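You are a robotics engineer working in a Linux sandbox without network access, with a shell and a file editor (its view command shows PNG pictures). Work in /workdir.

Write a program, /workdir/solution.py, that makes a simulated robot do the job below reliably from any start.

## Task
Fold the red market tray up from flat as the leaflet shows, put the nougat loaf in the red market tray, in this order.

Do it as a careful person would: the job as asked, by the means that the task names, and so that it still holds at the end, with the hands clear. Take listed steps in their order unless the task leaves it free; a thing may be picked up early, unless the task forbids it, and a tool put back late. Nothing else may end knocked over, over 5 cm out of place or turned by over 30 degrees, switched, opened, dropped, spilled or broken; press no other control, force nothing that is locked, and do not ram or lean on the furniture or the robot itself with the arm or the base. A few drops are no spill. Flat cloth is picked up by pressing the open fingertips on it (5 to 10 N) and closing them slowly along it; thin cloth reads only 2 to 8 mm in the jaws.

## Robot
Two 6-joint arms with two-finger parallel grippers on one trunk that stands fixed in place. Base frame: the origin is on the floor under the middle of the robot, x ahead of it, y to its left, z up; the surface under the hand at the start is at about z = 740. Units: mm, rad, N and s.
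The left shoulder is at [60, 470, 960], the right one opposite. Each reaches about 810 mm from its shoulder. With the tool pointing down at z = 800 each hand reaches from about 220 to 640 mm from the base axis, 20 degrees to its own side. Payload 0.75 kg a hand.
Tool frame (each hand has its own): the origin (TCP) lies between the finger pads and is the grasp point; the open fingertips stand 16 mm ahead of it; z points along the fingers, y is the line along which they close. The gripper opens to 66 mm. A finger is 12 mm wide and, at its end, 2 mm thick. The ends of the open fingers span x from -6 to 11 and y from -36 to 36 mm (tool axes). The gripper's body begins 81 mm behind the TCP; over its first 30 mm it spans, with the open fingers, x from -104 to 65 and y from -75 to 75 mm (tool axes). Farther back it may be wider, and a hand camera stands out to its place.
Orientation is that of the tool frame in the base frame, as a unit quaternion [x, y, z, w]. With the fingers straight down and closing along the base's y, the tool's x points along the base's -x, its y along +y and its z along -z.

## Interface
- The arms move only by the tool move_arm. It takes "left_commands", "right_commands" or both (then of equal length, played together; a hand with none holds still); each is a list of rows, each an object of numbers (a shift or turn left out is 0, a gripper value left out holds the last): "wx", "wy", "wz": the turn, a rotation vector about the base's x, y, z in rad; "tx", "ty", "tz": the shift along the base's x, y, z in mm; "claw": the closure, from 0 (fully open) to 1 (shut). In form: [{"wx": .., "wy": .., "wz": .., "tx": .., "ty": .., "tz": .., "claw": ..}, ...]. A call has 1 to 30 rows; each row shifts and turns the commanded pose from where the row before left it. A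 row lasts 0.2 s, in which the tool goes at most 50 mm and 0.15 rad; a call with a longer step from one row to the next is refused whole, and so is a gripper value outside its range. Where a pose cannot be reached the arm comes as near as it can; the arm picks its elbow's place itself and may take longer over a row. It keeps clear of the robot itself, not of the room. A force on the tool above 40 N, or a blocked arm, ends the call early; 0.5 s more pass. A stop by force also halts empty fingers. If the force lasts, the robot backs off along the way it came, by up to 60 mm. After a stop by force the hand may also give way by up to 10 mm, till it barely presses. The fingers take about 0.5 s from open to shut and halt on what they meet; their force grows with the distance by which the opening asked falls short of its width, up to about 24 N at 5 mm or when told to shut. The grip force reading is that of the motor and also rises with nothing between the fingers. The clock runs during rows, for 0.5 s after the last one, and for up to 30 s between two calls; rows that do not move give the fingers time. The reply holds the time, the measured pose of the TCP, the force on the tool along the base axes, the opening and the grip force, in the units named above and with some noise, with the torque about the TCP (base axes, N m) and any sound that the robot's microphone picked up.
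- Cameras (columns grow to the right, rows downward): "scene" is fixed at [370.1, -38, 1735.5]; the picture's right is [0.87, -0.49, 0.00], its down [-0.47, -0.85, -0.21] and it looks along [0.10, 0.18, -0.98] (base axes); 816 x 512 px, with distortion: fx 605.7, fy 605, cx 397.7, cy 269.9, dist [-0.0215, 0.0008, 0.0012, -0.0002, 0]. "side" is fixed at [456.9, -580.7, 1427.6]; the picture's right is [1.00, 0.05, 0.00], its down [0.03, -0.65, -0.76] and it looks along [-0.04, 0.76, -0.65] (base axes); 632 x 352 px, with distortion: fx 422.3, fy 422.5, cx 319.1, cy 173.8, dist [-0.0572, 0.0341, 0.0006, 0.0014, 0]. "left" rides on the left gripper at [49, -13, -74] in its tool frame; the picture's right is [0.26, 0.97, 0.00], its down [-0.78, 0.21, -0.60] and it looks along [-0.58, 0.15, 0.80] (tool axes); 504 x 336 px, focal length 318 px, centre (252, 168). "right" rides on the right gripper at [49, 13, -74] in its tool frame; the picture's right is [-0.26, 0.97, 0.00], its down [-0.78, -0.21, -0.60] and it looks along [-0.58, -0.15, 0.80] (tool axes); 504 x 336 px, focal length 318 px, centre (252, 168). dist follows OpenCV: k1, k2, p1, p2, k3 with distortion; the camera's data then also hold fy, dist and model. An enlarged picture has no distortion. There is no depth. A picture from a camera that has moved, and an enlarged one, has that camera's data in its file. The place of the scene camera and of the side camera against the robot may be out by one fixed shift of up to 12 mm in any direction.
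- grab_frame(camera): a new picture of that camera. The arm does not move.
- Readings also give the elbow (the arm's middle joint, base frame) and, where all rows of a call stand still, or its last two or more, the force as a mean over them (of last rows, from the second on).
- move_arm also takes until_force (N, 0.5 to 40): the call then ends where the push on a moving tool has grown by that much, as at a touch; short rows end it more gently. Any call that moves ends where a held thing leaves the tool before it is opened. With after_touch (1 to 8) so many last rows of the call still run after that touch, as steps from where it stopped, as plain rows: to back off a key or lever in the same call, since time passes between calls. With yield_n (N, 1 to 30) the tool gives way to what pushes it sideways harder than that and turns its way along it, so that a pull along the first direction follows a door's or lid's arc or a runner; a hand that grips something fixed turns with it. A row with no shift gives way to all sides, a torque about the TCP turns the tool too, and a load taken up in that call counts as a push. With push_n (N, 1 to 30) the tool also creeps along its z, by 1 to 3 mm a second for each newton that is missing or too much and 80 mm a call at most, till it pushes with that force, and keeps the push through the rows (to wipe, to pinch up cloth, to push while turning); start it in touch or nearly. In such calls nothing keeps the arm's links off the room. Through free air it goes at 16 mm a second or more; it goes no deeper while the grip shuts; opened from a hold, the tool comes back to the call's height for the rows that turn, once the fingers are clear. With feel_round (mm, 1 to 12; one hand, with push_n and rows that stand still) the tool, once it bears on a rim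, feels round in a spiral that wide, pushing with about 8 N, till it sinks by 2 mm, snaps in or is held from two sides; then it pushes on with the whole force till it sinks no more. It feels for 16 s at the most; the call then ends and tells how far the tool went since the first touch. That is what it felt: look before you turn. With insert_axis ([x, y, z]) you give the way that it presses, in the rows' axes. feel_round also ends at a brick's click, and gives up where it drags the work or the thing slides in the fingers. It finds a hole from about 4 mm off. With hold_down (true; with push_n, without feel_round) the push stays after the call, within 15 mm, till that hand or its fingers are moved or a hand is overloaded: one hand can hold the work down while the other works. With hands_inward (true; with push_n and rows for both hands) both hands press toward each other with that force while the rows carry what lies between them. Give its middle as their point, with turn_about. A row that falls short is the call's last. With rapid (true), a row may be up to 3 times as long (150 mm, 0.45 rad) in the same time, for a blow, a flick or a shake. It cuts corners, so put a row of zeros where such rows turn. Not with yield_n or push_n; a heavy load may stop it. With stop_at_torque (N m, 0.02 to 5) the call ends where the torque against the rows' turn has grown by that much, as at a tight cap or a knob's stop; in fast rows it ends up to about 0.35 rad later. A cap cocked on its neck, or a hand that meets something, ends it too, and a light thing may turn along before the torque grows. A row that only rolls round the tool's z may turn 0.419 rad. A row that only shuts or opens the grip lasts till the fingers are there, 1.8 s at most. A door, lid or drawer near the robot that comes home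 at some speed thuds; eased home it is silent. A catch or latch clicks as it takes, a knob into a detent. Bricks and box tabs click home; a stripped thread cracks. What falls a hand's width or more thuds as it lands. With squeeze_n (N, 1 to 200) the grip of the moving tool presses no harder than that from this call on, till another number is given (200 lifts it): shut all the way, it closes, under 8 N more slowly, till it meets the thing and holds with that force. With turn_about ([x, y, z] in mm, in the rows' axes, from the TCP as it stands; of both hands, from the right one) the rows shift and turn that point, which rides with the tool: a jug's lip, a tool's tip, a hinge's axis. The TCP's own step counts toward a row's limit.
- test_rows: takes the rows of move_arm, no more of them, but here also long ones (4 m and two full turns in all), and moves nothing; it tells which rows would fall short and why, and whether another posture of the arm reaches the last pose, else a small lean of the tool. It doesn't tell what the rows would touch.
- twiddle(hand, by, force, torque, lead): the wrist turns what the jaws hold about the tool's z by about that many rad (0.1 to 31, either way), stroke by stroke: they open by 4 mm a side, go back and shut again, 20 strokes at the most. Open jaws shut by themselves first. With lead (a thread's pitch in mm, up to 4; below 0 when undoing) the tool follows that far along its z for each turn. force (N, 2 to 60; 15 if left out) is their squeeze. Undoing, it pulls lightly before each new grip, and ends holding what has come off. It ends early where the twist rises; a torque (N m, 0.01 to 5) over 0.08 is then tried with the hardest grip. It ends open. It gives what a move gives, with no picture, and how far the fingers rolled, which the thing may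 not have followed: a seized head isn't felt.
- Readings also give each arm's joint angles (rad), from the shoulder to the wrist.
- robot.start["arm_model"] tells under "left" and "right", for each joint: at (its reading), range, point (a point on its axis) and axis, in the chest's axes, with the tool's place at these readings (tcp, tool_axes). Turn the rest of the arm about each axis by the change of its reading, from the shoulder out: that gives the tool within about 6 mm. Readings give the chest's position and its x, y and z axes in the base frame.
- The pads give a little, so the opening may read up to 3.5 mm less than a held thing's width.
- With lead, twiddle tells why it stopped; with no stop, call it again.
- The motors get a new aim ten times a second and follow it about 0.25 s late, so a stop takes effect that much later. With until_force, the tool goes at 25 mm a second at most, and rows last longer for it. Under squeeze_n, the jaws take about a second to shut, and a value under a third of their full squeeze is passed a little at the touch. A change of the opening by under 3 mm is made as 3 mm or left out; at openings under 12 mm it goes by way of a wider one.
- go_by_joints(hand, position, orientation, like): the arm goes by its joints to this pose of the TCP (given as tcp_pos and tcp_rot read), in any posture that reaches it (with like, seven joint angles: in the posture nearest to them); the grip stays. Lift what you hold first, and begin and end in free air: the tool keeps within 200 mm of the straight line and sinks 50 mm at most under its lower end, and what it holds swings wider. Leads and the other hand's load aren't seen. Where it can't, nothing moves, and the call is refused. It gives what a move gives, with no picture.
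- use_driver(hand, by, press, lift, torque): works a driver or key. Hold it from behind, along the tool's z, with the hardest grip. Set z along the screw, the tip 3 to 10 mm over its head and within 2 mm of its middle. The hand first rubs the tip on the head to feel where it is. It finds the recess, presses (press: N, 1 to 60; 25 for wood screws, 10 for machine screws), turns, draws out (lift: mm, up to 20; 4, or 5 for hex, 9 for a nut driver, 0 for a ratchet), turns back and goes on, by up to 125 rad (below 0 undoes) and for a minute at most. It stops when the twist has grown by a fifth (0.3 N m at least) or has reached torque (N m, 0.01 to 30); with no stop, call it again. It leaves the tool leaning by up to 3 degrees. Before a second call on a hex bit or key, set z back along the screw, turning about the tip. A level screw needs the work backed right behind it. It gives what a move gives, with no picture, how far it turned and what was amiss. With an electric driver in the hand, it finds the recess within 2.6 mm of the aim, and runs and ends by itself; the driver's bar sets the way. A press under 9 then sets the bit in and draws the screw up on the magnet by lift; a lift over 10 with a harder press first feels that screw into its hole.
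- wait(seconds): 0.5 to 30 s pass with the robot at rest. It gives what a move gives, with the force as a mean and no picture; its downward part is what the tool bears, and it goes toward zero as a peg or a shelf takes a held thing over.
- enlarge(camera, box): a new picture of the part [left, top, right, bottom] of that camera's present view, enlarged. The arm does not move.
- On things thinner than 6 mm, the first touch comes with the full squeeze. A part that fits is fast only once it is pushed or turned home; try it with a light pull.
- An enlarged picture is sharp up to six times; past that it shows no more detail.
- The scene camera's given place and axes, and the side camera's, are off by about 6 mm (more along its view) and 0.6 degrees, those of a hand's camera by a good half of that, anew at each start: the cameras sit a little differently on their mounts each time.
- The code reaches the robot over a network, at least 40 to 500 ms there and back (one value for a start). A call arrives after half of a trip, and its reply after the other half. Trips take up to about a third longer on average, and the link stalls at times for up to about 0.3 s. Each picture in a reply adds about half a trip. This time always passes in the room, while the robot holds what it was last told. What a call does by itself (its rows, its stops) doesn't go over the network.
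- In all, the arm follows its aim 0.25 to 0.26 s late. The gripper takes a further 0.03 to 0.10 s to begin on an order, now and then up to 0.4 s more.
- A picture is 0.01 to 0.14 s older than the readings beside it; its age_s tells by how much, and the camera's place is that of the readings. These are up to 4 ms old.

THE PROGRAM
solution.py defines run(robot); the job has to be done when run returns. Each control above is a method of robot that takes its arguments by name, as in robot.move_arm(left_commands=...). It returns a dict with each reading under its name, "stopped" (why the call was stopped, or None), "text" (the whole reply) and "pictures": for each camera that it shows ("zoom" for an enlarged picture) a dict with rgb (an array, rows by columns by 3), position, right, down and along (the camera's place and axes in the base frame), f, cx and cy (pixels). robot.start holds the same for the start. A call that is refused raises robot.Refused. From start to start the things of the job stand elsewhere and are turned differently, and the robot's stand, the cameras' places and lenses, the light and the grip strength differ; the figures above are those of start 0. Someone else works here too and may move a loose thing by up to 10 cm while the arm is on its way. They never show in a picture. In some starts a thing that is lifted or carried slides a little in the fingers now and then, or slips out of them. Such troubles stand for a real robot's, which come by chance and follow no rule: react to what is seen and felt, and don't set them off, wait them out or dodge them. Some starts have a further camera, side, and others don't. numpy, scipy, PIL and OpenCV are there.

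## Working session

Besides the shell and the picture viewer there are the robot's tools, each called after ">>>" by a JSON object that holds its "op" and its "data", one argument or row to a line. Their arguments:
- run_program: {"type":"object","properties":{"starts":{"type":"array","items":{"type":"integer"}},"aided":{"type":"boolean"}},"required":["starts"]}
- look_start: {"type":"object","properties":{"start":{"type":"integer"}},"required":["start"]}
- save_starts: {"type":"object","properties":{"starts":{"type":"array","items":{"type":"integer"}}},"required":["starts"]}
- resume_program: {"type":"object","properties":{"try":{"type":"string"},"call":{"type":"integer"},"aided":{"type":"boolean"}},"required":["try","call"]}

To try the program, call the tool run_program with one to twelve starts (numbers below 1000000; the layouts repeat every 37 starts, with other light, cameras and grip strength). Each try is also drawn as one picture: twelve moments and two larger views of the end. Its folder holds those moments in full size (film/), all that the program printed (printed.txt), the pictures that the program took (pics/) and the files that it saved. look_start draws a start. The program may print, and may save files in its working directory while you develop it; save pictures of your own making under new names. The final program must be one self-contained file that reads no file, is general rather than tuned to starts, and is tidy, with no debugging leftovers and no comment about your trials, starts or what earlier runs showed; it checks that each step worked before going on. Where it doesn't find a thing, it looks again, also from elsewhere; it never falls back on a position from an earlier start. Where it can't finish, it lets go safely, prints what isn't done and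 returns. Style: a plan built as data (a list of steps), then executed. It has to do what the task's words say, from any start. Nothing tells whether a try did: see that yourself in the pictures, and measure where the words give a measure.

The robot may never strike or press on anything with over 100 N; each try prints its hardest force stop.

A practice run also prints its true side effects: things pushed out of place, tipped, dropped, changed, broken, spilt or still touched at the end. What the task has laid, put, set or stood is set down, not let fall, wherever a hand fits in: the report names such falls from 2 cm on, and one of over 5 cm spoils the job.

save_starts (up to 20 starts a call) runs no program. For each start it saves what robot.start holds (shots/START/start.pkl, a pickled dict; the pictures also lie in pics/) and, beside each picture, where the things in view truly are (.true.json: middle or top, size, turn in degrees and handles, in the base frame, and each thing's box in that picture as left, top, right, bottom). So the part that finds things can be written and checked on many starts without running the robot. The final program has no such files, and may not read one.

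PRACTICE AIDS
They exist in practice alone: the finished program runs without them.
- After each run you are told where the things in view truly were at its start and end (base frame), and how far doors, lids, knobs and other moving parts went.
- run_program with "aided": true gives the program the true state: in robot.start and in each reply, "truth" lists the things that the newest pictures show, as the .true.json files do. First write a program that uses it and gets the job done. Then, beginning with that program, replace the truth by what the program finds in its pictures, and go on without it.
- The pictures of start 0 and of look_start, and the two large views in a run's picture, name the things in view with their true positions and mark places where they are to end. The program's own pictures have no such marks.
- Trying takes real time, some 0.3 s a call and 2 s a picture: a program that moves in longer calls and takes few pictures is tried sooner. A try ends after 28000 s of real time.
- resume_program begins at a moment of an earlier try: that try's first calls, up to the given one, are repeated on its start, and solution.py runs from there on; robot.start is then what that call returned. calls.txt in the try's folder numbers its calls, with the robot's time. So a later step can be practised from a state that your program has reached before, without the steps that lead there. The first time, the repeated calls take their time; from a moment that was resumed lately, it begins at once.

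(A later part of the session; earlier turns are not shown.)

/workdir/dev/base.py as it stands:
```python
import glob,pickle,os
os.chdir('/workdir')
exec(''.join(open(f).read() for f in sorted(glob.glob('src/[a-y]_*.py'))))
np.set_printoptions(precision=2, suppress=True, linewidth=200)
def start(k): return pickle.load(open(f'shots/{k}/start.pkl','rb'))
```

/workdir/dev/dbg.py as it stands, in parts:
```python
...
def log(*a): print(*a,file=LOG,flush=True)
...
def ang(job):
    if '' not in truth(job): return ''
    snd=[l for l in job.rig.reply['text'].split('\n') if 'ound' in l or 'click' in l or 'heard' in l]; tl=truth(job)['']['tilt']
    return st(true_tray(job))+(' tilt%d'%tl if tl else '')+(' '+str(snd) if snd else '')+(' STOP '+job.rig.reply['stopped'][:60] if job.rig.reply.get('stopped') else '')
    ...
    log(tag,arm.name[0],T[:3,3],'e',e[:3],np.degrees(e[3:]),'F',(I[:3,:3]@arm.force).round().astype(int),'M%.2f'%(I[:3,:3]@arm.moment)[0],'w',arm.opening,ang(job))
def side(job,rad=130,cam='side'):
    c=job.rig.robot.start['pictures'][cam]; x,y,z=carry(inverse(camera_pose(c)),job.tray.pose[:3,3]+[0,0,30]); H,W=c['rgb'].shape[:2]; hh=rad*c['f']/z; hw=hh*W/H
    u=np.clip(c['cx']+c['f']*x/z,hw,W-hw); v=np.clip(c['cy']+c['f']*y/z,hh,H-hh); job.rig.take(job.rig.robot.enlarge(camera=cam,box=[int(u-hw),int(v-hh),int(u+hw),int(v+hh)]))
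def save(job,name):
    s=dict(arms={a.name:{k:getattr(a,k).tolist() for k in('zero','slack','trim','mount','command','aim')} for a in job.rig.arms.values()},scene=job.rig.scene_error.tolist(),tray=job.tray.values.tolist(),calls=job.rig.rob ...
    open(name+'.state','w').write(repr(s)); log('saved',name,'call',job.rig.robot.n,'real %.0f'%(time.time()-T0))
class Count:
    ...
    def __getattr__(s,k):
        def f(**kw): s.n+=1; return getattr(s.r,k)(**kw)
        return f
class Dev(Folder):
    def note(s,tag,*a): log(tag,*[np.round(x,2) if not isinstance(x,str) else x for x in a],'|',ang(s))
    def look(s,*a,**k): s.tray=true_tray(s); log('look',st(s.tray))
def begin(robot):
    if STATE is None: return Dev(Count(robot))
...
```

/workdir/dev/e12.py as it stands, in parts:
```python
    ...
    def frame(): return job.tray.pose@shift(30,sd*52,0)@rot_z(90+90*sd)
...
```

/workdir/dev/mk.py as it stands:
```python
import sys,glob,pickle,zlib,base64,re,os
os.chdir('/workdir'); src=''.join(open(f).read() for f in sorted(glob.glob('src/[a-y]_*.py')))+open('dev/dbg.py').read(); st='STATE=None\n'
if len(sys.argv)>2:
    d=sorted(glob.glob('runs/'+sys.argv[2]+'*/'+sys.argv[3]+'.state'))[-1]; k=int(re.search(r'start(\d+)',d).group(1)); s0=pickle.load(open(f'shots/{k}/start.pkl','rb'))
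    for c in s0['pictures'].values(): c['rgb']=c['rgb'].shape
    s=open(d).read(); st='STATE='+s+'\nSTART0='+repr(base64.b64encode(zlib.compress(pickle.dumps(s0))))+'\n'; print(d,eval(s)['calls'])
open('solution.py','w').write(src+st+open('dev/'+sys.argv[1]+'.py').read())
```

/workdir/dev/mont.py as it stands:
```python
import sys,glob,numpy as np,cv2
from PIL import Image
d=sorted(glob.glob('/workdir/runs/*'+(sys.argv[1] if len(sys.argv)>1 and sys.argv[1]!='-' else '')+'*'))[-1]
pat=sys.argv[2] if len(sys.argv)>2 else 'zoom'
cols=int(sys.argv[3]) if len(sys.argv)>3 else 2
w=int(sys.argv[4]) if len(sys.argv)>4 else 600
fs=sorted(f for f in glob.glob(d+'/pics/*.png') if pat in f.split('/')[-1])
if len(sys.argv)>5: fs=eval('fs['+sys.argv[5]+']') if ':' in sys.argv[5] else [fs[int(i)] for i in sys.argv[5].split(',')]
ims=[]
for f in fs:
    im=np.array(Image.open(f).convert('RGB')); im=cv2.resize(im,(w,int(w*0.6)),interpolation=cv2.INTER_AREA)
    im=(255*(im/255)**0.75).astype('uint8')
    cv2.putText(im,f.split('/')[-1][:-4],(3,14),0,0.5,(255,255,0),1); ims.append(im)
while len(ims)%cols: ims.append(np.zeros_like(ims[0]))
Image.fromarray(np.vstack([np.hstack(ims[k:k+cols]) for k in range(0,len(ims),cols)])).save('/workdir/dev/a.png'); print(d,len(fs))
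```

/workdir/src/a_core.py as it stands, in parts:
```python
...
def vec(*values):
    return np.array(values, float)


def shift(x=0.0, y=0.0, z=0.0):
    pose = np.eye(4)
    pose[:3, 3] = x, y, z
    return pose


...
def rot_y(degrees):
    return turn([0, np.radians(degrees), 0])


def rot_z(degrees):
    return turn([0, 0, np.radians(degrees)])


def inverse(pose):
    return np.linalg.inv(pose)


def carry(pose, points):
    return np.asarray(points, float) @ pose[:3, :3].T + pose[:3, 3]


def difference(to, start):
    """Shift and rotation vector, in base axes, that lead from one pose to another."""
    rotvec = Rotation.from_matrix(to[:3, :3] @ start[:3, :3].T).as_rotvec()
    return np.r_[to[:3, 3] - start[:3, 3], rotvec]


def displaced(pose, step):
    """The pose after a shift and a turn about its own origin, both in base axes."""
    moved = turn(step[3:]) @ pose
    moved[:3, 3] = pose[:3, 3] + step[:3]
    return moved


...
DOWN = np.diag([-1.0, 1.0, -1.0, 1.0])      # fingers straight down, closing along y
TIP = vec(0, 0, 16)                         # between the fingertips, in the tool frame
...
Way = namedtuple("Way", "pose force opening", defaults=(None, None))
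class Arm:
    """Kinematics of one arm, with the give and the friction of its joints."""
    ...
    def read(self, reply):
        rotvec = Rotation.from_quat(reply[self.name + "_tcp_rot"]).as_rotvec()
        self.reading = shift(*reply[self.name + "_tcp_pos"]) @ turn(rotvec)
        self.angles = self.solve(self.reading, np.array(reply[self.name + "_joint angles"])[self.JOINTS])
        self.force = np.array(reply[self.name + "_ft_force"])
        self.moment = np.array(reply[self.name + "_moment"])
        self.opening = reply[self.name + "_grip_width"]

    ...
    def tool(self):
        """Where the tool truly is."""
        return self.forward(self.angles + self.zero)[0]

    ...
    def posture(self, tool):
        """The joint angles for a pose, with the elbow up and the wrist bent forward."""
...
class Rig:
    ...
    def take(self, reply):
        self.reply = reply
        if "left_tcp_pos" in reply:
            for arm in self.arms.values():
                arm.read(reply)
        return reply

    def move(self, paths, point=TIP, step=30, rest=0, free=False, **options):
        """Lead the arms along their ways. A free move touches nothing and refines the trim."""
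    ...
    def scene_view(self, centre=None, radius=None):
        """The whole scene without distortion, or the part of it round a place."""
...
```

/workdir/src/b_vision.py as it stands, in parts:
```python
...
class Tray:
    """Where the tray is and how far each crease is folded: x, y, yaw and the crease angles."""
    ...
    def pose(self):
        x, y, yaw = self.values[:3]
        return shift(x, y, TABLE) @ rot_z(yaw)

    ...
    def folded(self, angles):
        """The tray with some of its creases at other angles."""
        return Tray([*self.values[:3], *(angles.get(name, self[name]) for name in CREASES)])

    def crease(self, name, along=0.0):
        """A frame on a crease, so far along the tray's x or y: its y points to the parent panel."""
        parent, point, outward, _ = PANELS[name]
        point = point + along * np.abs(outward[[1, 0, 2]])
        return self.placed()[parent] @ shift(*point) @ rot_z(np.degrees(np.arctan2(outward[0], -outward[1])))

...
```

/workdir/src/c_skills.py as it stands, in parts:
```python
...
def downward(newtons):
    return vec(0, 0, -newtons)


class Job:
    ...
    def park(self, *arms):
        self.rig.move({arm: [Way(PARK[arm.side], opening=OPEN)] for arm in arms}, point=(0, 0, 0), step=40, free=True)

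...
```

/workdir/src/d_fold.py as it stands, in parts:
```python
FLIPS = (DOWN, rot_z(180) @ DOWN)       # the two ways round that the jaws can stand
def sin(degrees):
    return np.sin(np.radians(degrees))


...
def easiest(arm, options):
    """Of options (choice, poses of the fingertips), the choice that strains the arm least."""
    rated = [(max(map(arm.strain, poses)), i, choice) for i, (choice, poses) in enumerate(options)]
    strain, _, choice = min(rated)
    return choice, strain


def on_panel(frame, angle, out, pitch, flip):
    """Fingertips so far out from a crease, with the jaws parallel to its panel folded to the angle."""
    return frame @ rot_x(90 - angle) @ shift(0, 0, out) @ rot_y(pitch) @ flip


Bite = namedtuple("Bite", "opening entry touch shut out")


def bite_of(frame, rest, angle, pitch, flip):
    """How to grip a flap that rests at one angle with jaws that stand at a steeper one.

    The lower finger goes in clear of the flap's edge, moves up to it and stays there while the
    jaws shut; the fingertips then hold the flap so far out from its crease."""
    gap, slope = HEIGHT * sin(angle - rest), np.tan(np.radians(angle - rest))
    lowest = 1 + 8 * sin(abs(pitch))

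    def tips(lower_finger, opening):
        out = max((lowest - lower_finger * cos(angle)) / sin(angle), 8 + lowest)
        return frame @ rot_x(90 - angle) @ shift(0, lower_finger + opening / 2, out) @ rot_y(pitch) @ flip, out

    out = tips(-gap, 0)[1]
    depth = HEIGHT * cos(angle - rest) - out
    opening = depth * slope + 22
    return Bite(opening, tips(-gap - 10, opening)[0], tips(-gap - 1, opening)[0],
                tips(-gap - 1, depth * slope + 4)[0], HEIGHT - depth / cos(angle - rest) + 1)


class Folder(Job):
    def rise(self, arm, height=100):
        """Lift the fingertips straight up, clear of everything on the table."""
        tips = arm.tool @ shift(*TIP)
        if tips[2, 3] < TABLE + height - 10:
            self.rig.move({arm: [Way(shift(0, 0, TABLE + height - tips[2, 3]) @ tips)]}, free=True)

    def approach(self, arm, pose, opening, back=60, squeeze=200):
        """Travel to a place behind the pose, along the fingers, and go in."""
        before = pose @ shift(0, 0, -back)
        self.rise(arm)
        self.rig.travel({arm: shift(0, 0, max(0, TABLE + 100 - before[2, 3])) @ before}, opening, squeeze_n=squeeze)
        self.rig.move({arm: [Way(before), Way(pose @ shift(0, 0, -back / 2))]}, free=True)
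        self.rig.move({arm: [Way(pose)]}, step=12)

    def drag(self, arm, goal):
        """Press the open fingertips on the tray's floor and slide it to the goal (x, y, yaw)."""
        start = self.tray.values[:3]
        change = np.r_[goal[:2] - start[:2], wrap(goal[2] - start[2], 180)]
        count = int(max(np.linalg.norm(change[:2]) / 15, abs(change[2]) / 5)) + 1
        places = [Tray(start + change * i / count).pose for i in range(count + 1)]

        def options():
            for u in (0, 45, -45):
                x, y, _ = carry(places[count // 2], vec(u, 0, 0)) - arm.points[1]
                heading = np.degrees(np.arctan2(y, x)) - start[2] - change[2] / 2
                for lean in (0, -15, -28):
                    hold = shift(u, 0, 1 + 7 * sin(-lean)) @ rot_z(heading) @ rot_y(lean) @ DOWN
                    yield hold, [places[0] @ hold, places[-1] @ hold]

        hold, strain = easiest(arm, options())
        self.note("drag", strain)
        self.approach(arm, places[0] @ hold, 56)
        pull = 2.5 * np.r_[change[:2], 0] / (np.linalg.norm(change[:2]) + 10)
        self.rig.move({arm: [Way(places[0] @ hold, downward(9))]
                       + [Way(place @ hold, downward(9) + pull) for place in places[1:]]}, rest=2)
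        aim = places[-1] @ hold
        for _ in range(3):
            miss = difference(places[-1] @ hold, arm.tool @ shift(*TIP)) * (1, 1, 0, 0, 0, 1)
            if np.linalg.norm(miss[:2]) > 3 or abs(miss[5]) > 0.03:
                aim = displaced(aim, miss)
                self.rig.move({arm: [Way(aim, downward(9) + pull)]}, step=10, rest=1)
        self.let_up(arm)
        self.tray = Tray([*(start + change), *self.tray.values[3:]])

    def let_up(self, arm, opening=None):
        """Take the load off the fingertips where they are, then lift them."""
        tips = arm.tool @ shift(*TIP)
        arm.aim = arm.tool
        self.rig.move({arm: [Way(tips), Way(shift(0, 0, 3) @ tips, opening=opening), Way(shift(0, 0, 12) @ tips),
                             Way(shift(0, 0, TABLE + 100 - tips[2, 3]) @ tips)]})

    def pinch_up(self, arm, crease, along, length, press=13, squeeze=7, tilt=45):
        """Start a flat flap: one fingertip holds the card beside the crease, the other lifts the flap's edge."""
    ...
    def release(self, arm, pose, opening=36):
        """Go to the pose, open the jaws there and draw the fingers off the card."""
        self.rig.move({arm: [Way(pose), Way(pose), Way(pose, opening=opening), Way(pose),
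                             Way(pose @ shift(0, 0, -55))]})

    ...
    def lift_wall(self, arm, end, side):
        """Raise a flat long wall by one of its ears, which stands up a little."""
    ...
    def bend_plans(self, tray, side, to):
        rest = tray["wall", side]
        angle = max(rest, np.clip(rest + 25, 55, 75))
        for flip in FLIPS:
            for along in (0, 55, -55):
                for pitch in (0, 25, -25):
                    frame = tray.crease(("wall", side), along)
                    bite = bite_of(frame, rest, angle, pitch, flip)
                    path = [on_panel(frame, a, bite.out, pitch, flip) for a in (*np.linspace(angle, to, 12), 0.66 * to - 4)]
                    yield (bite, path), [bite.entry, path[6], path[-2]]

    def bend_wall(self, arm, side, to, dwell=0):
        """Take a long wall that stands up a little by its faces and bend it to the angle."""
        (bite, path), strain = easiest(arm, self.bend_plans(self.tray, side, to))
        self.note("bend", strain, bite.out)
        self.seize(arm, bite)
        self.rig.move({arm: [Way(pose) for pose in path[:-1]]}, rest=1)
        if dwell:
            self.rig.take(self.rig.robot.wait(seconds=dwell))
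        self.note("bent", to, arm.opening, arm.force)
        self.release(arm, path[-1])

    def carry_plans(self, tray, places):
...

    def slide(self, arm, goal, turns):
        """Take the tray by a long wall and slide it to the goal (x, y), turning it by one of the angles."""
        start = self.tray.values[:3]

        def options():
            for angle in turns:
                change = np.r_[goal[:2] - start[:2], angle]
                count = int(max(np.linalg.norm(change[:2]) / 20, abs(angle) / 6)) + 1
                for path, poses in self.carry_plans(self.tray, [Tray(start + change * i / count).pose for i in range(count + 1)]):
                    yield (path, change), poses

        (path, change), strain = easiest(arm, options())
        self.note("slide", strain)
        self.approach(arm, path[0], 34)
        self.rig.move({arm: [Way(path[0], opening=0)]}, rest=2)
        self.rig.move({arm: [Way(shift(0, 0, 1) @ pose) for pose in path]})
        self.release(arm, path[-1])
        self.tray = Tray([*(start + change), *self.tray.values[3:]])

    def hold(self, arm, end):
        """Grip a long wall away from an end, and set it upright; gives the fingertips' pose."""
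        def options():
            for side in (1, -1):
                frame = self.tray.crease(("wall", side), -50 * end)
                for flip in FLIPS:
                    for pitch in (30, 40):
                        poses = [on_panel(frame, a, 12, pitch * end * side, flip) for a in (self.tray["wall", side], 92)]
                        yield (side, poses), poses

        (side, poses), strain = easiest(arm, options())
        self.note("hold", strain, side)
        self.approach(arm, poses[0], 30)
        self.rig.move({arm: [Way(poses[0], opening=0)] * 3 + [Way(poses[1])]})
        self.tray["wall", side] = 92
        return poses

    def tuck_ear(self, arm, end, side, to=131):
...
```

View /workdir/dev/a.png

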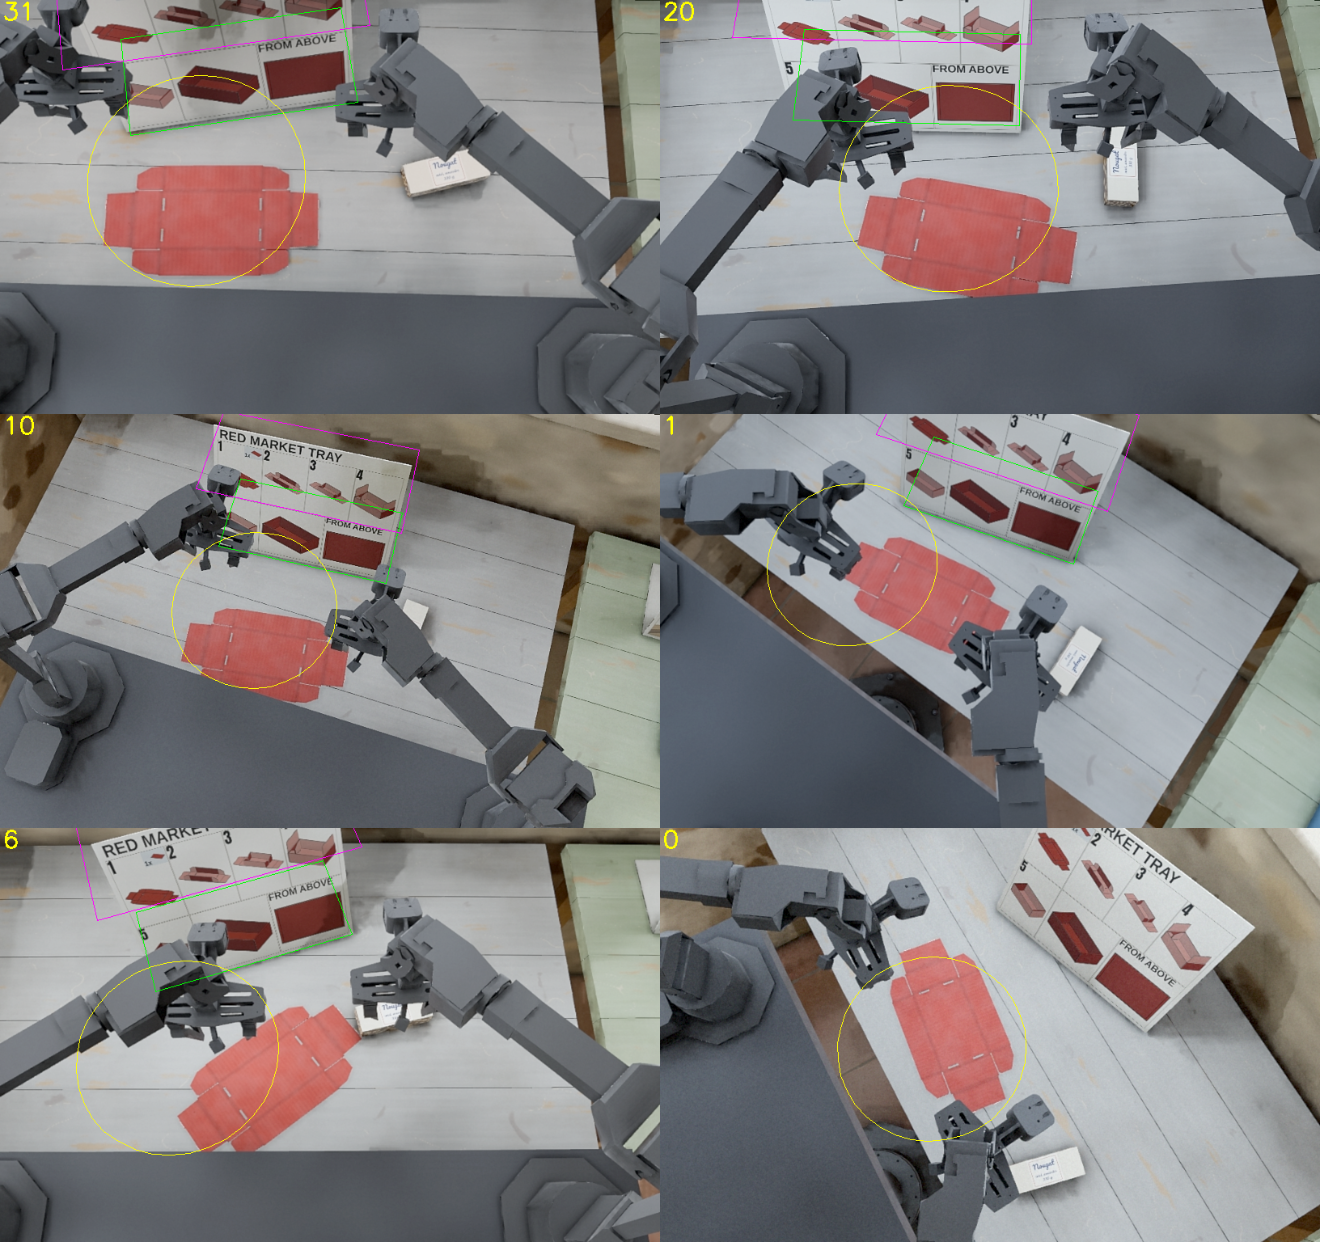

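```bash
cd /workdir
python3 - <<'E'
import re
s=open('src/d_fold.py').read()
a=s.index("    def drag(self"); b=s.index("    def let_up")
s=s[:a]+'''    def drag(self, arm, *goals):
        """Press the open fingertips on the tray's floor and slide it through the goals (x, y, yaw)."""
        route = [self.tray.values[:3]]
        for goal in goals:
            change = goal - route[-1]
            route += list(np.linspace(route[-1], goal, int(max(np.linalg.norm(change[:2]) / 15, abs(change[2]) / 6)) + 2)[1:])
        places = [Tray(place).pose for place in route]

        def options():
            middle = route[len(route) // 2]
            for u in (0, 45, -45):
                x, y, _ = carry(Tray(middle).pose, vec(u, 0, 0)) - arm.points[1]
                heading = np.degrees(np.arctan2(y, x)) - middle[2]
                for lean in (0, -15, -28):
                    hold = shift(u, 0, 1 + 7 * sin(-lean)) @ rot_z(heading) @ rot_y(lean) @ DOWN
                    yield hold, [place @ hold for place in places[::len(places) // 5 + 1] + places[-1:]]

        hold, strain = easiest(arm, options())
        self.note("drag", strain)
        self.approach(arm, places[0] @ hold, 56)
        steps = np.diff([carry(place @ hold, vec(0, 0, 0)) for place in places], axis=0)
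        pulls = 2.5 * steps / (np.linalg.norm(steps, axis=1)[:, None] + 2)
        self.rig.move({arm: [Way(places[0] @ hold, downward(9))]
                       + [Way(place @ hold, downward(9) + pull) for place, pull in zip(places[1:], pulls)]}, rest=2)
        aim = places[-1] @ hold
        for _ in range(3):
            miss = difference(places[-1] @ hold, arm.tool @ shift(*TIP)) * (1, 1, 0, 0, 0, 1)
            if np.linalg.norm(miss[:2]) > 3 or abs(miss[5]) > 0.03:
                aim = displaced(aim, miss)
                self.rig.move({arm: [Way(aim, downward(9) + pulls[-1])]}, step=10, rest=1)
        self.let_up(arm)
        self.tray = Tray([*route[-1], *self.tray.values[3:]])

'''+s[b:]
open('src/d_fold.py','w').write(s)
E
cat > dev/e20.py <<'E'
def wall(job,end,s):
    arm=job.left
    job.pinch_up(arm,('ear',end,s),68*s,48); job.look()
    job.lift_wall(arm,end,s); job.look()
    for i in range(3):
        job.bend_wall(arm,s,131,5); job.look(); r=job.tray['wall',s]
        if r>75: break
def run(robot):
    job=begin(robot); rig,arm=job.rig,job.left; job.look()
    job.bend_wall(arm,-1,131,5); job.look()
    y=job.tray.values[2]
    job.drag(arm,vec(345,200,y),vec(345,200,270)); job.look()
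    wall(job,-1,1)
    job.drag(arm,vec(360,120,270)); job.look()
    job.rise(arm); job.park(arm); side(job,200); job.rig.scene_view(job.tray.pose[:3,3],200); save(job,'walls')
E
python3 dev/mk.py e20 030 wall1
```

```text
runs/030_start1/wall1.state 83
```

>>> {"op": "resume_program", "data": {
  "try": "runs/030_start1",
  "call": 83,
  "aided": true
}}

```text
start 1: the program ran to its end; ended at 336 s after 52 calls; force stops 0; side effects: none; picture: runs/033_start1/film.png
truly, at the start (base frame, mm): red market tray middle [423.0, 8.0, 741.0], turned 100.0 degrees; nougat loaf middle [489.0, -341.0, 757.0], turned -178.0 degrees; red market tray inside top [419.0, 7.0, 742.0], turned 100.0 degrees; red market tray right back ear middle [331.0, 104.0, 741.0], turned to 0.0 degrees (shut 90.0, open 0.0); red market tray right outer wall middle [403.0, 121.0, 741.0], turned to 0.0 degrees (shut 90.0, open 0.0); red market tray right wall top middle [398.0, 146.0, 741.0], turned to -0.0 degrees (shut 90.0, open 0.0); red market tray right inner wall middle [394.0, 171.0, 741.0], turned to -0.0 degrees (shut 90.0, open 0.0); red market tray back wall middle [348.0, -5.0, 741.0], turned to -0.0 degrees (shut 90.0, open 0.0); red market tray right front ear middle [476.0, 130.0, 741.0], turned to 0.0 degrees (shut 90.0, open 0.0); red market tray front wall middle [497.0, 21.0, 741.0], turned to -0.0 degrees (shut 90.0, open 0.0); red market tray left back ear middle [370.0, -114.0, 741.0], turned to 0.0 degrees (shut 90.0, open 0.0); red market tray left inner wall middle [452.0, -155.0, 741.0], turned to -0.0 degrees (shut 90.0, open 0.0); red market tray left wall top middle [448.0, -130.0, 741.0], turned to -0.0 degrees (shut 90.0, open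 0.0); red market tray left outer wall middle [443.0, -105.0, 741.0], turned to 0.0 degrees (shut 90.0, open 0.0); red market tray left front ear middle [515.0, -88.0, 741.0], turned to -0.0 degrees (shut 90.0, open 0.0); leaflet middle [714.0, 13.0, 873.0], turned -74.0 degrees
truly, at the end (base frame, mm): red market tray middle [354.0, 113.0, 741.0], turned 120.0 degrees; nougat loaf middle [489.0, -341.0, 757.0], turned -178.0 degrees; red market tray inside top [351.0, 111.0, 742.0], turned 120.0 degrees; red market tray right front ear middle [346.0, 235.0, 763.0], turned to 10.7 degrees (shut 90.0, open 0.0); red market tray right inner wall middle [273.0, 257.0, 742.0], turned to 0.3 degrees (shut 90.0, open 0.0); red market tray right wall top middle [285.0, 235.0, 741.0], turned to 0.1 degrees (shut 90.0, open 0.0); red market tray right outer wall middle [298.0, 213.0, 741.0], turned to 0.4 degrees (shut 90.0, open 0.0); red market tray right back ear middle [236.0, 173.0, 742.0], turned to 1.0 degrees (shut 90.0, open 0.0); red market tray front wall middle [405.0, 141.0, 764.0], turned to 76.1 degrees (shut 90.0, open 0.0); red market tray back wall middle [289.0, 76.0, 741.0], turned to 0.4 degrees (shut 90.0, open 0.0)
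truly, parts that move: red market tray right back ear turns from 90 (shut) to 0 (open) degrees: 0 at the start, 0 to 1.1 on the way, 1 at the end; red market tray right outer wall turns from 90 (shut) to 0 (open) degrees: 0 at the start, -2.4 to 0.9 on the way, 0.4 at the end; red market tray right wall top turns from 90 (shut) to 0 (open) degrees: -0 at the start, -0 to 1.4 on the way, 0.1 at the end; red market tray right inner wall turns from 90 (shut) to 0 (open) degrees: -0 at the start, -0 to 1.4 on the way, 0.3 at the end; red market tray back wall turns from 90 (shut) to 0 (open) degrees: -0 at the start, -0 to 0.7 on the way, 0.4 at the end; red market tray right front ear turns from 90 (shut) to 0 (open) degrees: 0 at the start, 0 to 17.1 on the way, 10.7 at the end; red market tray front wall turns from 90 (shut) to 0 (open) degrees: -0 at the start, -0 to 130.7 on the way, 76.1 at the end; red market tray left back ear turns from 90 (shut) to 0 (open) degrees: 0 at the start, 0 to 1.4 on the way, 0.6 at the end
```

```bash
cd /workdir; dev/L
```

```text
runs/033_start1/
look @396,187/95 w-=70 e+-=12
bend 0.65 10.03 | @396,187/95 w-=70 e+-=12
shut 0.8 [2.2 2.8 0.1] | @405,188/94 w-=75 e+-=12
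bent 131 0.8 [ 0.9 -0.6  4.6] | @400,187/96 w-=131
look @402,188/94 w-=77 e+-=10
drag 0.48 | @402,188/94 w-=77 e+-=10
look @324,190/286 w+=62 e-+=11
pinch 1.79 | @324,190/286 w+=62 e-+=11
pinched 2.3 44.9 | @324,190/286 w+=62 e-+=11
tilted 44.9 | @324,190/286 w+=62 e-+=11
look @324,190/286 w+=62 e-+=11
lift 1.73 | @324,190/286 w+=62 e-+=11
shut 0.8 [-4.3 -4.  -4.1] | @414,204/320 w+=71 e-+=16 tilt1
lifted 0.8 | @411,194/327 w+=66 e-+=8 tilt5
look @398,188/314 w+=66 e-+=17
bend 0.29 10.13 | @398,188/314 w+=66 e-+=17
shut 0.8 [-0.8 -0.4 -0.1] | @402,191/313 w+=74 e-+=17
bent 131 0.8 [0.9 0.7 1.6] | @403,187/311 w+=130 e-+=4 o-=-2 tilt1
look @400,191/311 w+=77 e-+=10
drag 0.19 | @400,191/311 w+=77 e-+=10
look @354,113/300 w+=76 e-+=11
saved walls call 135 real 90
```

```bash
cd /workdir
python3 - <<'E'
s=open('src/d_fold.py').read()
a=s.index("    def slide(self"); b=s.index("    def hold")
s=s[:a]+'''    def slide(self, arm, *routes):
        """Take the tray by a long wall and slide it along the easiest of the routes, lists of (x, y, yaw)."""
        def options():
            for goals in routes:
                route = route_through([self.tray.values[:3], *goals])
                for path, poses in self.carry_plans(self.tray, [Tray(place).pose for place in route]):
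                    yield (path, route[-1]), poses

        (path, goal), strain = easiest(arm, options())
        self.note("slide", strain)
        self.approach(arm, path[0], 34)
        self.rig.move({arm: [Way(path[0], opening=0)]}, rest=2)
        self.rig.move({arm: [Way(shift(0, 0, 1) @ pose) for pose in path]})
        self.release(arm, path[-1])
        self.tray = Tray([*goal, *self.tray.values[3:]])

'''+s[b:]
s=s.replace('''Bite = namedtuple''','''def route_through(places):
    """Closely spaced places (x, y, yaw) on straight legs through the given ones."""
    route = [np.array(places[0], float)]
    for goal in places[1:]:
        change = goal - route[-1]
        route += list(np.linspace(route[-1], goal, int(max(np.linalg.norm(change[:2]) / 15, abs(change[2]) / 6)) + 2)[1:])
    return route


Bite = namedtuple''',1)
a=s.index("        route = [self.tray.values[:3]]\n"); b=s.index("        places = [Tray(place).pose for place in route]")
s=s[:a]+"        route = route_through([self.tray.values[:3], *goals])\n"+s[b:]
open('src/d_fold.py','w').write(s)
s=open('dev/e20.py').read()
s=s.replace("job.drag(arm,vec(345,200,y),vec(345,200,270))","job.slide(arm,*[[vec(345,200,y),vec(345,200,g)] for g in (270,-90)])").replace("job.drag(arm,vec(360,120,270))","job.slide(arm,[vec(360,120,270+360*round((job.tray.values[2]-270)/360))])")
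open('dev/e20.py','w').write(s)
E
python3 dev/mk.py e20 030 wall1
```

```text
runs/030_start1/wall1.state 83
```

>>> {"op": "resume_program", "data": {
  "try": "runs/030_start1",
  "call": 83,
  "aided": true
}}

```text
start 1: the program ran to its end; ended at 388 s after 71 calls; force stops 0; side effects: none; picture: runs/034_start1/film.png
truly, at the start (base frame, mm): red market tray middle [423.0, 8.0, 741.0], turned 100.0 degrees; nougat loaf middle [489.0, -341.0, 757.0], turned -178.0 degrees; red market tray inside top [419.0, 7.0, 742.0], turned 100.0 degrees; red market tray right back ear middle [331.0, 104.0, 741.0], turned to 0.0 degrees (shut 90.0, open 0.0); red market tray right outer wall middle [403.0, 121.0, 741.0], turned to 0.0 degrees (shut 90.0, open 0.0); red market tray right wall top middle [398.0, 146.0, 741.0], turned to -0.0 degrees (shut 90.0, open 0.0); red market tray right inner wall middle [394.0, 171.0, 741.0], turned to -0.0 degrees (shut 90.0, open 0.0); red market tray back wall middle [348.0, -5.0, 741.0], turned to -0.0 degrees (shut 90.0, open 0.0); red market tray right front ear middle [476.0, 130.0, 741.0], turned to 0.0 degrees (shut 90.0, open 0.0); red market tray front wall middle [497.0, 21.0, 741.0], turned to -0.0 degrees (shut 90.0, open 0.0); red market tray left back ear middle [370.0, -114.0, 741.0], turned to 0.0 degrees (shut 90.0, open 0.0); red market tray left inner wall middle [452.0, -155.0, 741.0], turned to -0.0 degrees (shut 90.0, open 0.0); red market tray left wall top middle [448.0, -130.0, 741.0], turned to -0.0 degrees (shut 90.0, open 0.0); red market tray left outer wall middle [443.0, -105.0, 741.0], turned to 0.0 degrees (shut 90.0, open 0.0); red market tray left front ear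 middle [515.0, -88.0, 741.0], turned to -0.0 degrees (shut 90.0, open 0.0); leaflet middle [714.0, 13.0, 873.0], turned -74.0 degrees
truly, at the end (base frame, mm): red market tray middle [361.0, 127.0, 741.0], turned -91.0 degrees; nougat loaf middle [489.0, -341.0, 757.0], turned -178.0 degrees; red market tray inside top [365.0, 127.0, 742.0], turned -91.0 degrees; red market tray left inner wall middle [364.0, 292.0, 742.0], turned to 0.7 degrees (shut 90.0, open 0.0); red market tray left front ear middle [300.0, 238.0, 760.0], turned to -0.6 degrees (shut 90.0, open 0.0); red market tray left wall top middle [363.0, 267.0, 741.0], turned to 1.0 degrees (shut 90.0, open 0.0); red market tray left outer wall middle [363.0, 241.0, 741.0], turned to 0.2 degrees (shut 90.0, open 0.0); red market tray left back ear middle [419.0, 236.0, 763.0], turned to 4.8 degrees (shut 90.0, open 0.0); red market tray front wall middle [298.0, 128.0, 762.0], turned to 62.0 degrees (shut 90.0, open 0.0); red market tray back wall middle [419.0, 126.0, 764.0], turned to 74.5 degrees (shut 90.0, open 0.0)
truly, parts that move: red market tray right back ear turns from 90 (shut) to 0 (open) degrees: 0 at the start, 0 to 1.2 on the way, 0.4 at the end; red market tray right outer wall turns from 90 (shut) to 0 (open) degrees: 0 at the start, -3.6 to 0.9 on the way, 0.7 at the end; red market tray right wall top turns from 90 (shut) to 0 (open) degrees: -0 at the start, -1.2 to 1.4 on the way, 1.3 at the end; red market tray right inner wall turns from 90 (shut) to 0 (open) degrees: -0 at the start, -0.9 to 1.2 on the way, 0.2 at the end; red market tray back wall turns from 90 (shut) to 0 (open) degrees: -0 at the start, -0 to 127 on the way, 74.5 at the end; red market tray right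 front ear turns from 90 (shut) to 0 (open) degrees: 0 at the start, 0 to 11.9 on the way, 10.6 at the end; red market tray front wall turns from 90 (shut) to 0 (open) degrees: -0 at the start, -0 to 130.9 on the way, 62 at the end; red market tray left back ear turns from 90 (shut) to 0 (open) degrees: 0 at the start, -4.3 to 52.4 on the way, 4.8 at the end
```

```bash
cd /workdir; dev/L
```

```text
runs/034_start1/
look @396,187/95 w-=70 e+-=12
bend 0.65 10.03 | @396,187/95 w-=70 e+-=12
shut 0.8 [ 2.   1.2 -0.3] | @403,187/95 w-=75 e+-=12
bent 131 0.8 [ 1.1 -0.6  5.6] | @400,187/96 w-=131
look @402,189/95 w-=77 e+-=10
slide 1.32 | @402,189/95 w-=77 e+-=10
look @349,199/-67 w-=76 e+-=10
pinch 0.76 | @349,199/-67 w-=76 e+-=10
pinched 0.9 63.6 | @350,199/-67 w-=76 e+-=10
tilted 54.5 | @357,197/-64 e-+=52 w-=76 e+-=10
look @371,193/-63 e-+=23 w-=75 e+-=10
lift 1.97 | @371,193/-63 e-+=23 w-=75 e+-=10
shut 2.9 [-3.4 -8.8 -4.4] | @373,190/-63 e-+=39 w-=75 e+-=10
lifted 0.8 | @422,188/-38 w+=49 e-+=18 w-=75 e+-=10 o-=2 tilt4
look @399,184/-50 w+=24 e-+=24 w-=75 e+-=10
bend 0.43 22.04 | @399,184/-50 w+=24 e-+=24 w-=75 e+-=10
shut 7.6 [-0.5 -4.2 -3.2] | @398,183/-50 w+=31 e-+=24 w-=75 e+-=10
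bent 131 0.8 [ 0.1 -1.2  4.2] | @425,180/-42 w+=126 e-+=-2 w-=64 e+-=10 e--=-2 o+=-4 o-=2 tilt2
look @409,185/-49 w+=73 e-+=7 w-=64 e+-=10
bend 0.28 10.01 | @409,185/-49 w+=73 e-+=7 w-=64 e+-=10
shut 0.8 [ 2.7 -1.1  0.9] | @409,187/-49 w+=75 e-+=7 w-=64 e+-=10
bent 131 0.8 [0.2 0.4 4.5] | @422,175/-47 w+=127 e-+=-4 w-=60 e+-=10 o-=3 tilt3
look @410,187/-49 w+=75 e-+=5 w-=62 e+-=10
bend 0.28 10.0 | @410,187/-49 w+=75 e-+=5 w-=62 e+-=10
shut 0.8 [-0.5 -0.8 -1.7] | @411,187/-49 w+=74 e-+=5 w-=62 e+-=10
bent 131 0.8 [ 0.4 -0.6  4.7] | @425,179/-46 w+=127 e-+=-4 w-=60 e+-=10 o-=3 tilt3
look @414,188/-50 w+=75 e-+=5 w-=62 e+-=10
slide 0.54 | @414,188/-50 w+=75 e-+=5 w-=62 e+-=10
look @361,127/-91 w+=74 e-+=5 w-=62 e+-=11
saved walls call 154 real 128
```

```bash
cd /workdir; python3 - <<'E'
s=open('src/d_fold.py').read()
s=s.replace("def bite_of(frame, rest, angle, pitch, flip):","def bite_of(frame, rest, angle, pitch, flip, least=8):")
s=s.replace("/ sin(angle), 8 + lowest)","/ sin(angle), least + lowest)")
s=s.replace("""                    bite = bite_of(frame, rest, angle, pitch, flip)
                    path = [on_panel(frame, a, bite.out""","""                    bite = bite_of(frame, rest, angle, pitch, flip, 22 if rest > 45 else 8)
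                    path = [on_panel(frame, a, bite.out""")
s=s.replace("""        self.note("bent", to, arm.opening, arm.force)""","""        self.note("bent", to, arm.opening, arm.force, arm.moment, difference(inverse(self.tray.pose) @ arm.tool @ shift(*TIP), inverse(self.tray.pose) @ path[-2]) * (1, 1, 1, 57, 57, 57))""")
a=s.index("    def hold(self"); 
s=s[:a]+'''    def hold(self, arm, end, press=12):
        """Press the open fingertips on the floor, leaning away from an end."""
        def options():
            for lean in (25, 32):
                pose = self.tray.pose @ rot_z(90 - 90 * end) @ shift(-35, 0, 1 + 6 * sin(lean)) @ rot_y(-lean) @ DOWN
                yield pose, [pose]

        pose, strain = easiest(arm, options())
        self.note("hold", strain)
        self.approach(arm, pose, 60)
        self.rig.move({arm: [Way(pose, downward(press))]}, rest=2)

    def tuck_ear(self, arm, end, side, to=131):
        ear, wall = ("ear", end, side), ("wall", side)

        def options():
            for flip in FLIPS:
                path = [on_panel(self.tray.folded({wall: w}).crease(ear, 70 * side), a, 33, 90 * side * end, flip)
                        for w, a in [(self.tray[wall], self.tray[ear]),
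                                     *((86, a) for a in np.linspace(self.tray[ear], to, 16)), (82, 82)]]
                yield path, path[::4]

        path, strain = easiest(arm, options())
        self.note("ear", strain)
        self.approach(arm, path[0], 34)
        self.rig.move({arm: [Way(path[0], opening=0)] * 3 + [Way(pose) for pose in path[1:-1]]})
        self.rig.take(self.rig.robot.wait(seconds=4))
        self.note("tucked", arm.opening, carry(inverse(path[-2]), carry(arm.tool, TIP)))
        self.release(arm, path[-1], 20)
'''
open('src/d_fold.py','w').write(s)
E
cat > dev/e21.py <<'E'
def run(robot):
    job=begin(robot); rig,arm=job.rig,job.left; job.look()
    job.bend_wall(arm,-1,131,5); job.look()
    job.pinch_up(arm,('inner',-1),0,46,18,10); job.look()
    job.rise(arm)
    job.hold(job.right,-1); job.look()
    for s in(1,-1): job.tuck_ear(arm,-1,s); job.look()
    job.rise(arm); side(job,150); job.rig.scene_view(job.tray.pose[:3,3],200); save(job,'ears')
E
python3 dev/mk.py e21 034 walls
```

```text
runs/034_start1/walls.state 154
```

>>> {"op": "resume_program", "data": {
  "try": "runs/034_start1",
  "call": 154,
  "aided": true
}}

```text
start 1: the program ran to its end; ended at 502 s after 38 calls; force stops 0; side effects: market tray is still touched; picture: runs/035_start1/film.png
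truly, at the start (base frame, mm): red market tray middle [423.0, 8.0, 741.0], turned 100.0 degrees; nougat loaf middle [489.0, -341.0, 757.0], turned -178.0 degrees; red market tray inside top [419.0, 7.0, 742.0], turned 100.0 degrees; red market tray right back ear middle [331.0, 104.0, 741.0], turned to 0.0 degrees (shut 90.0, open 0.0); red market tray right outer wall middle [403.0, 121.0, 741.0], turned to 0.0 degrees (shut 90.0, open 0.0); red market tray right wall top middle [398.0, 146.0, 741.0], turned to -0.0 degrees (shut 90.0, open 0.0); red market tray right inner wall middle [394.0, 171.0, 741.0], turned to -0.0 degrees (shut 90.0, open 0.0); red market tray back wall middle [348.0, -5.0, 741.0], turned to -0.0 degrees (shut 90.0, open 0.0); red market tray right front ear middle [476.0, 130.0, 741.0], turned to 0.0 degrees (shut 90.0, open 0.0); red market tray front wall middle [497.0, 21.0, 741.0], turned to -0.0 degrees (shut 90.0, open 0.0); red market tray left back ear middle [370.0, -114.0, 741.0], turned to 0.0 degrees (shut 90.0, open 0.0); red market tray left inner wall middle [452.0, -155.0, 741.0], turned to -0.0 degrees (shut 90.0, open 0.0); red market tray left wall top middle [448.0, -130.0, 741.0], turned to -0.0 degrees (shut 90.0, open 0.0); red market tray left outer wall middle [443.0, -105.0, 741.0], turned to 0.0 degrees (shut 90.0, open 0.0); red market tray left front ear middle [515.0, -88.0, 741.0], turned to -0.0 degrees (shut 90.0, open 0.0); leaflet middle [714.0, 13.0, 873.0], turned -74.0 degrees
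truly, at the end (base frame, mm): red market tray middle [389.0, 114.0, 741.0], turned -97.0 degrees; nougat loaf middle [489.0, -341.0, 757.0], turned -178.0 degrees; red market tray inside top [393.0, 113.0, 742.0], turned -97.0 degrees; red market tray back wall middle [447.0, 106.0, 763.0], turned to 72.3 degrees (shut 90.0, open 0.0); red market tray right outer wall middle [375.0, 0.0, 741.0], turned to 0.5 degrees (shut 90.0, open 0.0); red market tray front wall middle [332.0, 121.0, 764.0], turned to 77.1 degrees (shut 90.0, open 0.0); red market tray right back ear middle [434.0, -3.0, 762.0], turned to -1.4 degrees (shut 90.0, open 0.0); red market tray right front ear middle [322.0, 11.0, 763.0], turned to 9.7 degrees (shut 90.0, open 0.0); red market tray left front ear middle [364.0, 214.0, 767.0], turned to 69.3 degrees (shut 90.0, open 0.0); red market tray right wall top middle [371.0, -26.0, 741.0], turned to 0.8 degrees (shut 90.0, open 0.0); red market tray left back ear middle [438.0, 202.0, 768.0], turned to 76.2 degrees (shut 90.0, open 0.0); red market tray right inner wall middle [368.0, -51.0, 742.0], turned to 0.3 degrees (shut 90.0, open 0.0); red market tray left outer wall middle [403.0, 227.0, 741.0], turned to 0.0 degrees (shut 90.0, open 0.0); red market tray left wall top middle [406.0, 253.0, 741.0], turned to 1.1 degrees (shut 90.0, open 0.0); red market tray left inner wall middle [409.0, 278.0, 742.0], turned to 0.2 degrees (shut 90.0, open 0.0); leaflet middle [714.0, 14.0, 873.0], turned -74.0 degrees
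truly, parts that move: red market tray right back ear turns from 90 (shut) to 0 (open) degrees: 0 at the start, -3.4 to 1.2 on the way, -1.4 at the end; red market tray right outer wall turns from 90 (shut) to 0 (open) degrees: 0 at the start, -3.6 to 0.9 on the way, 0.5 at the end; red market tray right wall top turns from 90 (shut) to 0 (open) degrees: -0 at the start, -1.2 to 1.4 on the way, 0.8 at the end; red market tray right inner wall turns from 90 (shut) to 0 (open) degrees: -0 at the start, -0.9 to 1.2 on the way, 0.3 at the end; red market tray back wall turns from 90 (shut) to 0 (open) degrees: -0 at the start, -0 to 127 on the way, 72.3 at the end; red market tray right front ear turns from 90 (shut) to 0 (open) degrees: 0 at the start, 0 to 11.9 on the way, 9.7 at the end; red market tray front wall turns from 90 (shut) to 0 (open) degrees: -0 at the start, -0 to 130.9 on the way, 77.1 at the end; red market tray left back ear turns from 90 (shut) to 0 (open) degrees: 0 at the start, -4.3 to 132.2 on the way, 76.2 at the end
```

```bash
cd /workdir; dev/L; python3 dev/mont.py - zoom 2 600 -2:
```

```text
runs/035_start1/
look @361,127/-91 w+=74 e-+=5 w-=62
bend 1.21 24.6 | @361,127/-91 w+=74 e-+=5 w-=62
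shut 0.8 [-1.5  3.4 -2.2] | @362,126/-92 w+=74 e-+=5 w-=74 e+-=11
bent 131 1.1 [-2.5  2.6  3.8] [-0.4 -0.  -0.1] [ 0.1  0.7  2.2  5.6 18.2 -2.4] | @377,131/-83 w+=74 e-+=5 w-=123 tilt1
look @367,125/-91 w+=74 e-+=5 w-=77 e+-=10
pinch 0.86 | @367,125/-91 w+=74 e-+=5 w-=77 e+-=10
pinched 2.3 61.9 | @367,125/-91 w+=74 e-+=5 w-=77 e+-=10 t-=2
tilted 42.6 | @368,127/-90 w+=74 e-+=5 w-=77 e+-=10
look @379,119/-91 w+=74 e-+=5 w-=77 e+-=10
hold 0.74 | @379,119/-91 w+=74 e-+=5 w-=77 e+-=10
look @380,120/-91 w+=74 e-+=5 w-=77 e+-=10
ear 0.16 | @380,120/-91 w+=74 e-+=5 w-=77 e+-=10
tucked 1.7 [-5.4  2.7 -4.4] | @380,119/-91 w+=78 e-+=132 w-=77 e+-=10
look @380,119/-91 w+=73 e-+=76 w-=77 e+-=10
ear 0.89 | @380,119/-91 w+=73 e-+=76 w-=77 e+-=10
tucked 1.1 [-7.6 13.2 -1.1] | @389,113/-97 w+=72 e-+=76 w-=80 e+-=10 e--=121
look @389,114/-97 w+=72 e-+=76 w-=77 e+-=10 e--=69
saved ears call 192 real 207
/workdir/runs/035_start1 2
```

View /workdir/dev/a.png

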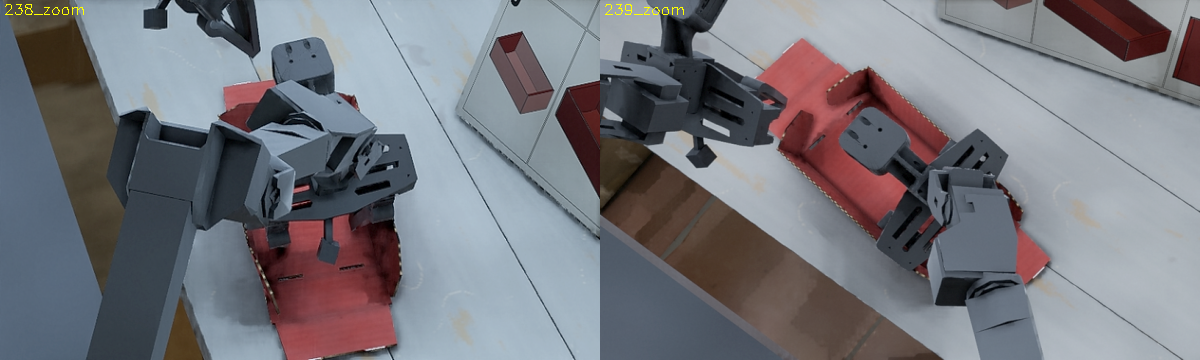

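```bash
cd /workdir; python3 - <<'E'
s=open('dev/dbg.py').read()
s=s.replace("def f(**kw): s.n+=1; return getattr(s.r,k)(**kw)","""def f(**kw):
            s.n+=1; r=getattr(s.r,k)(**kw)
            for l in r['text'].split('\\n'):
                if l.strip() and not l.startswith(('time','left_','right_','chest','truth')) and k in('move_arm','wait'): log('   TEXT',s.n,l[:200])
            return r""")
s=s.replace("def side(job","""def err(job,arm,pose,tag=''):
    I=inverse(job.tray.pose); e=difference(I@arm.tool@shift(*TIP),I@pose); want=arm.posture(pose@shift(*-TIP))
    log(tag,arm.name[0],'e',e[:3],np.degrees(e[3:]),'F',(I[:3,:3]@arm.force).round().astype(int),'q',np.degrees(arm.angles+arm.zero).round().astype(int),'want',np.degrees(want).round().astype(int),'w',arm.opening,ang(job))
def side(job""")
open('dev/dbg.py','w').write(s)
s=open('src/d_fold.py').read()
import re
s=re.sub(r'self.note\("bent".*','err(self, arm, path[-2], "bent")',s)
s=re.sub(r'self.note\("tucked".*','err(self, arm, path[-2], "tucked")',s)
a=s.index("    def hold(self"); b=s.index("    def tuck_ear")
s=s[:a]+'''    def hold(self, arm, end):
        """Grip a long wall away from an end; gives the side and the fingertips' pose in the wall's frame."""
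        def options():
            for side in (1, -1):
                wall = "wall", side
                for flip in FLIPS:
                    for pitch in (25, 35):
                        pose = on_panel(self.tray.crease(wall, -45 * end), self.tray[wall], 22, pitch * end * side, flip)
                        yield (side, pose), [pose]

        (side, pose), strain = easiest(arm, options())
        self.note("hold", strain, side, pose[:3, 0])
        self.approach(arm, pose, 30)
        self.rig.move({arm: [Way(pose, opening=0)] * 3 + [Way(pose, downward(5))]})
        return side, pose

'''+s[b:]
open('src/d_fold.py','w').write(s)
E
cat > dev/e21.py <<'E'
def run(robot):
    job=begin(robot); rig,arm=job.rig,job.left; job.look()
    job.bend_wall(arm,-1,131,5); job.look()
    job.rise(arm)
    sd,pose=job.hold(job.right,-1); job.look(); job.extra=[sd,pose.tolist()]
    for s in(1,-1): job.tuck_ear(arm,-1,s); job.look(); err(job,job.right,pose)
    job.rise(arm); side(job,150); job.rig.scene_view(job.tray.pose[:3,3],200); save(job,'ears')
E
python3 dev/mk.py e21 034 walls; python3 - <<'E'
exec(open('/workdir/dev/base.py').read())
s=start(1); print(s['text'][:900]); a=Arm('left',s); print(np.degrees(a.limits))
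E
```

```text
runs/034_start1/walls.state 154
time: 0.0
left_tcp_pos: [338.6, 99.0, 989.9]
left_tcp_rot: [0.003, 1.0, 0.007, -0.004]
left_ft_force: [-0.1, -0.1, -0.9]
left_moment: [0.02, 0.02, -0.01]
left_grip_width: 65.9
left_gripper_force: 0.1
left_joint angles: [0.929, 0.387, 0.0, 1.269, -0.002, 1.503, 0.922]
left_elbow: [161.0, 335.0, 1215.0]
right_tcp_pos: [347.2, -232.1, 1023.1]
right_tcp_rot: [-0.002, 1.0, -0.005, -0.004]
right_ft_force: [0.4, 0.2, 0.1]
right_moment: [0.01, -0.02, -0.01]
right_grip_width: 65.9
right_gripper_force: 0.1
right_joint angles: [0.693, 0.059, 0.0, 1.621, -0.002, 1.473, 0.689]
right_elbow: [120.0, -420.8, 1256.1]
chest position: [0.0, 0.1, 959.8]
chest axes: [[1.0, 0.0, 0.0], [0.0, 1.0, 0.0], [0.0, 0.0, 1.0]]
[[-175.  175.]
 [-104.   70.]
 [   2.  178.]
 [-175.  175.]
 [-105.  126.]
 [-175.  175.]]
```

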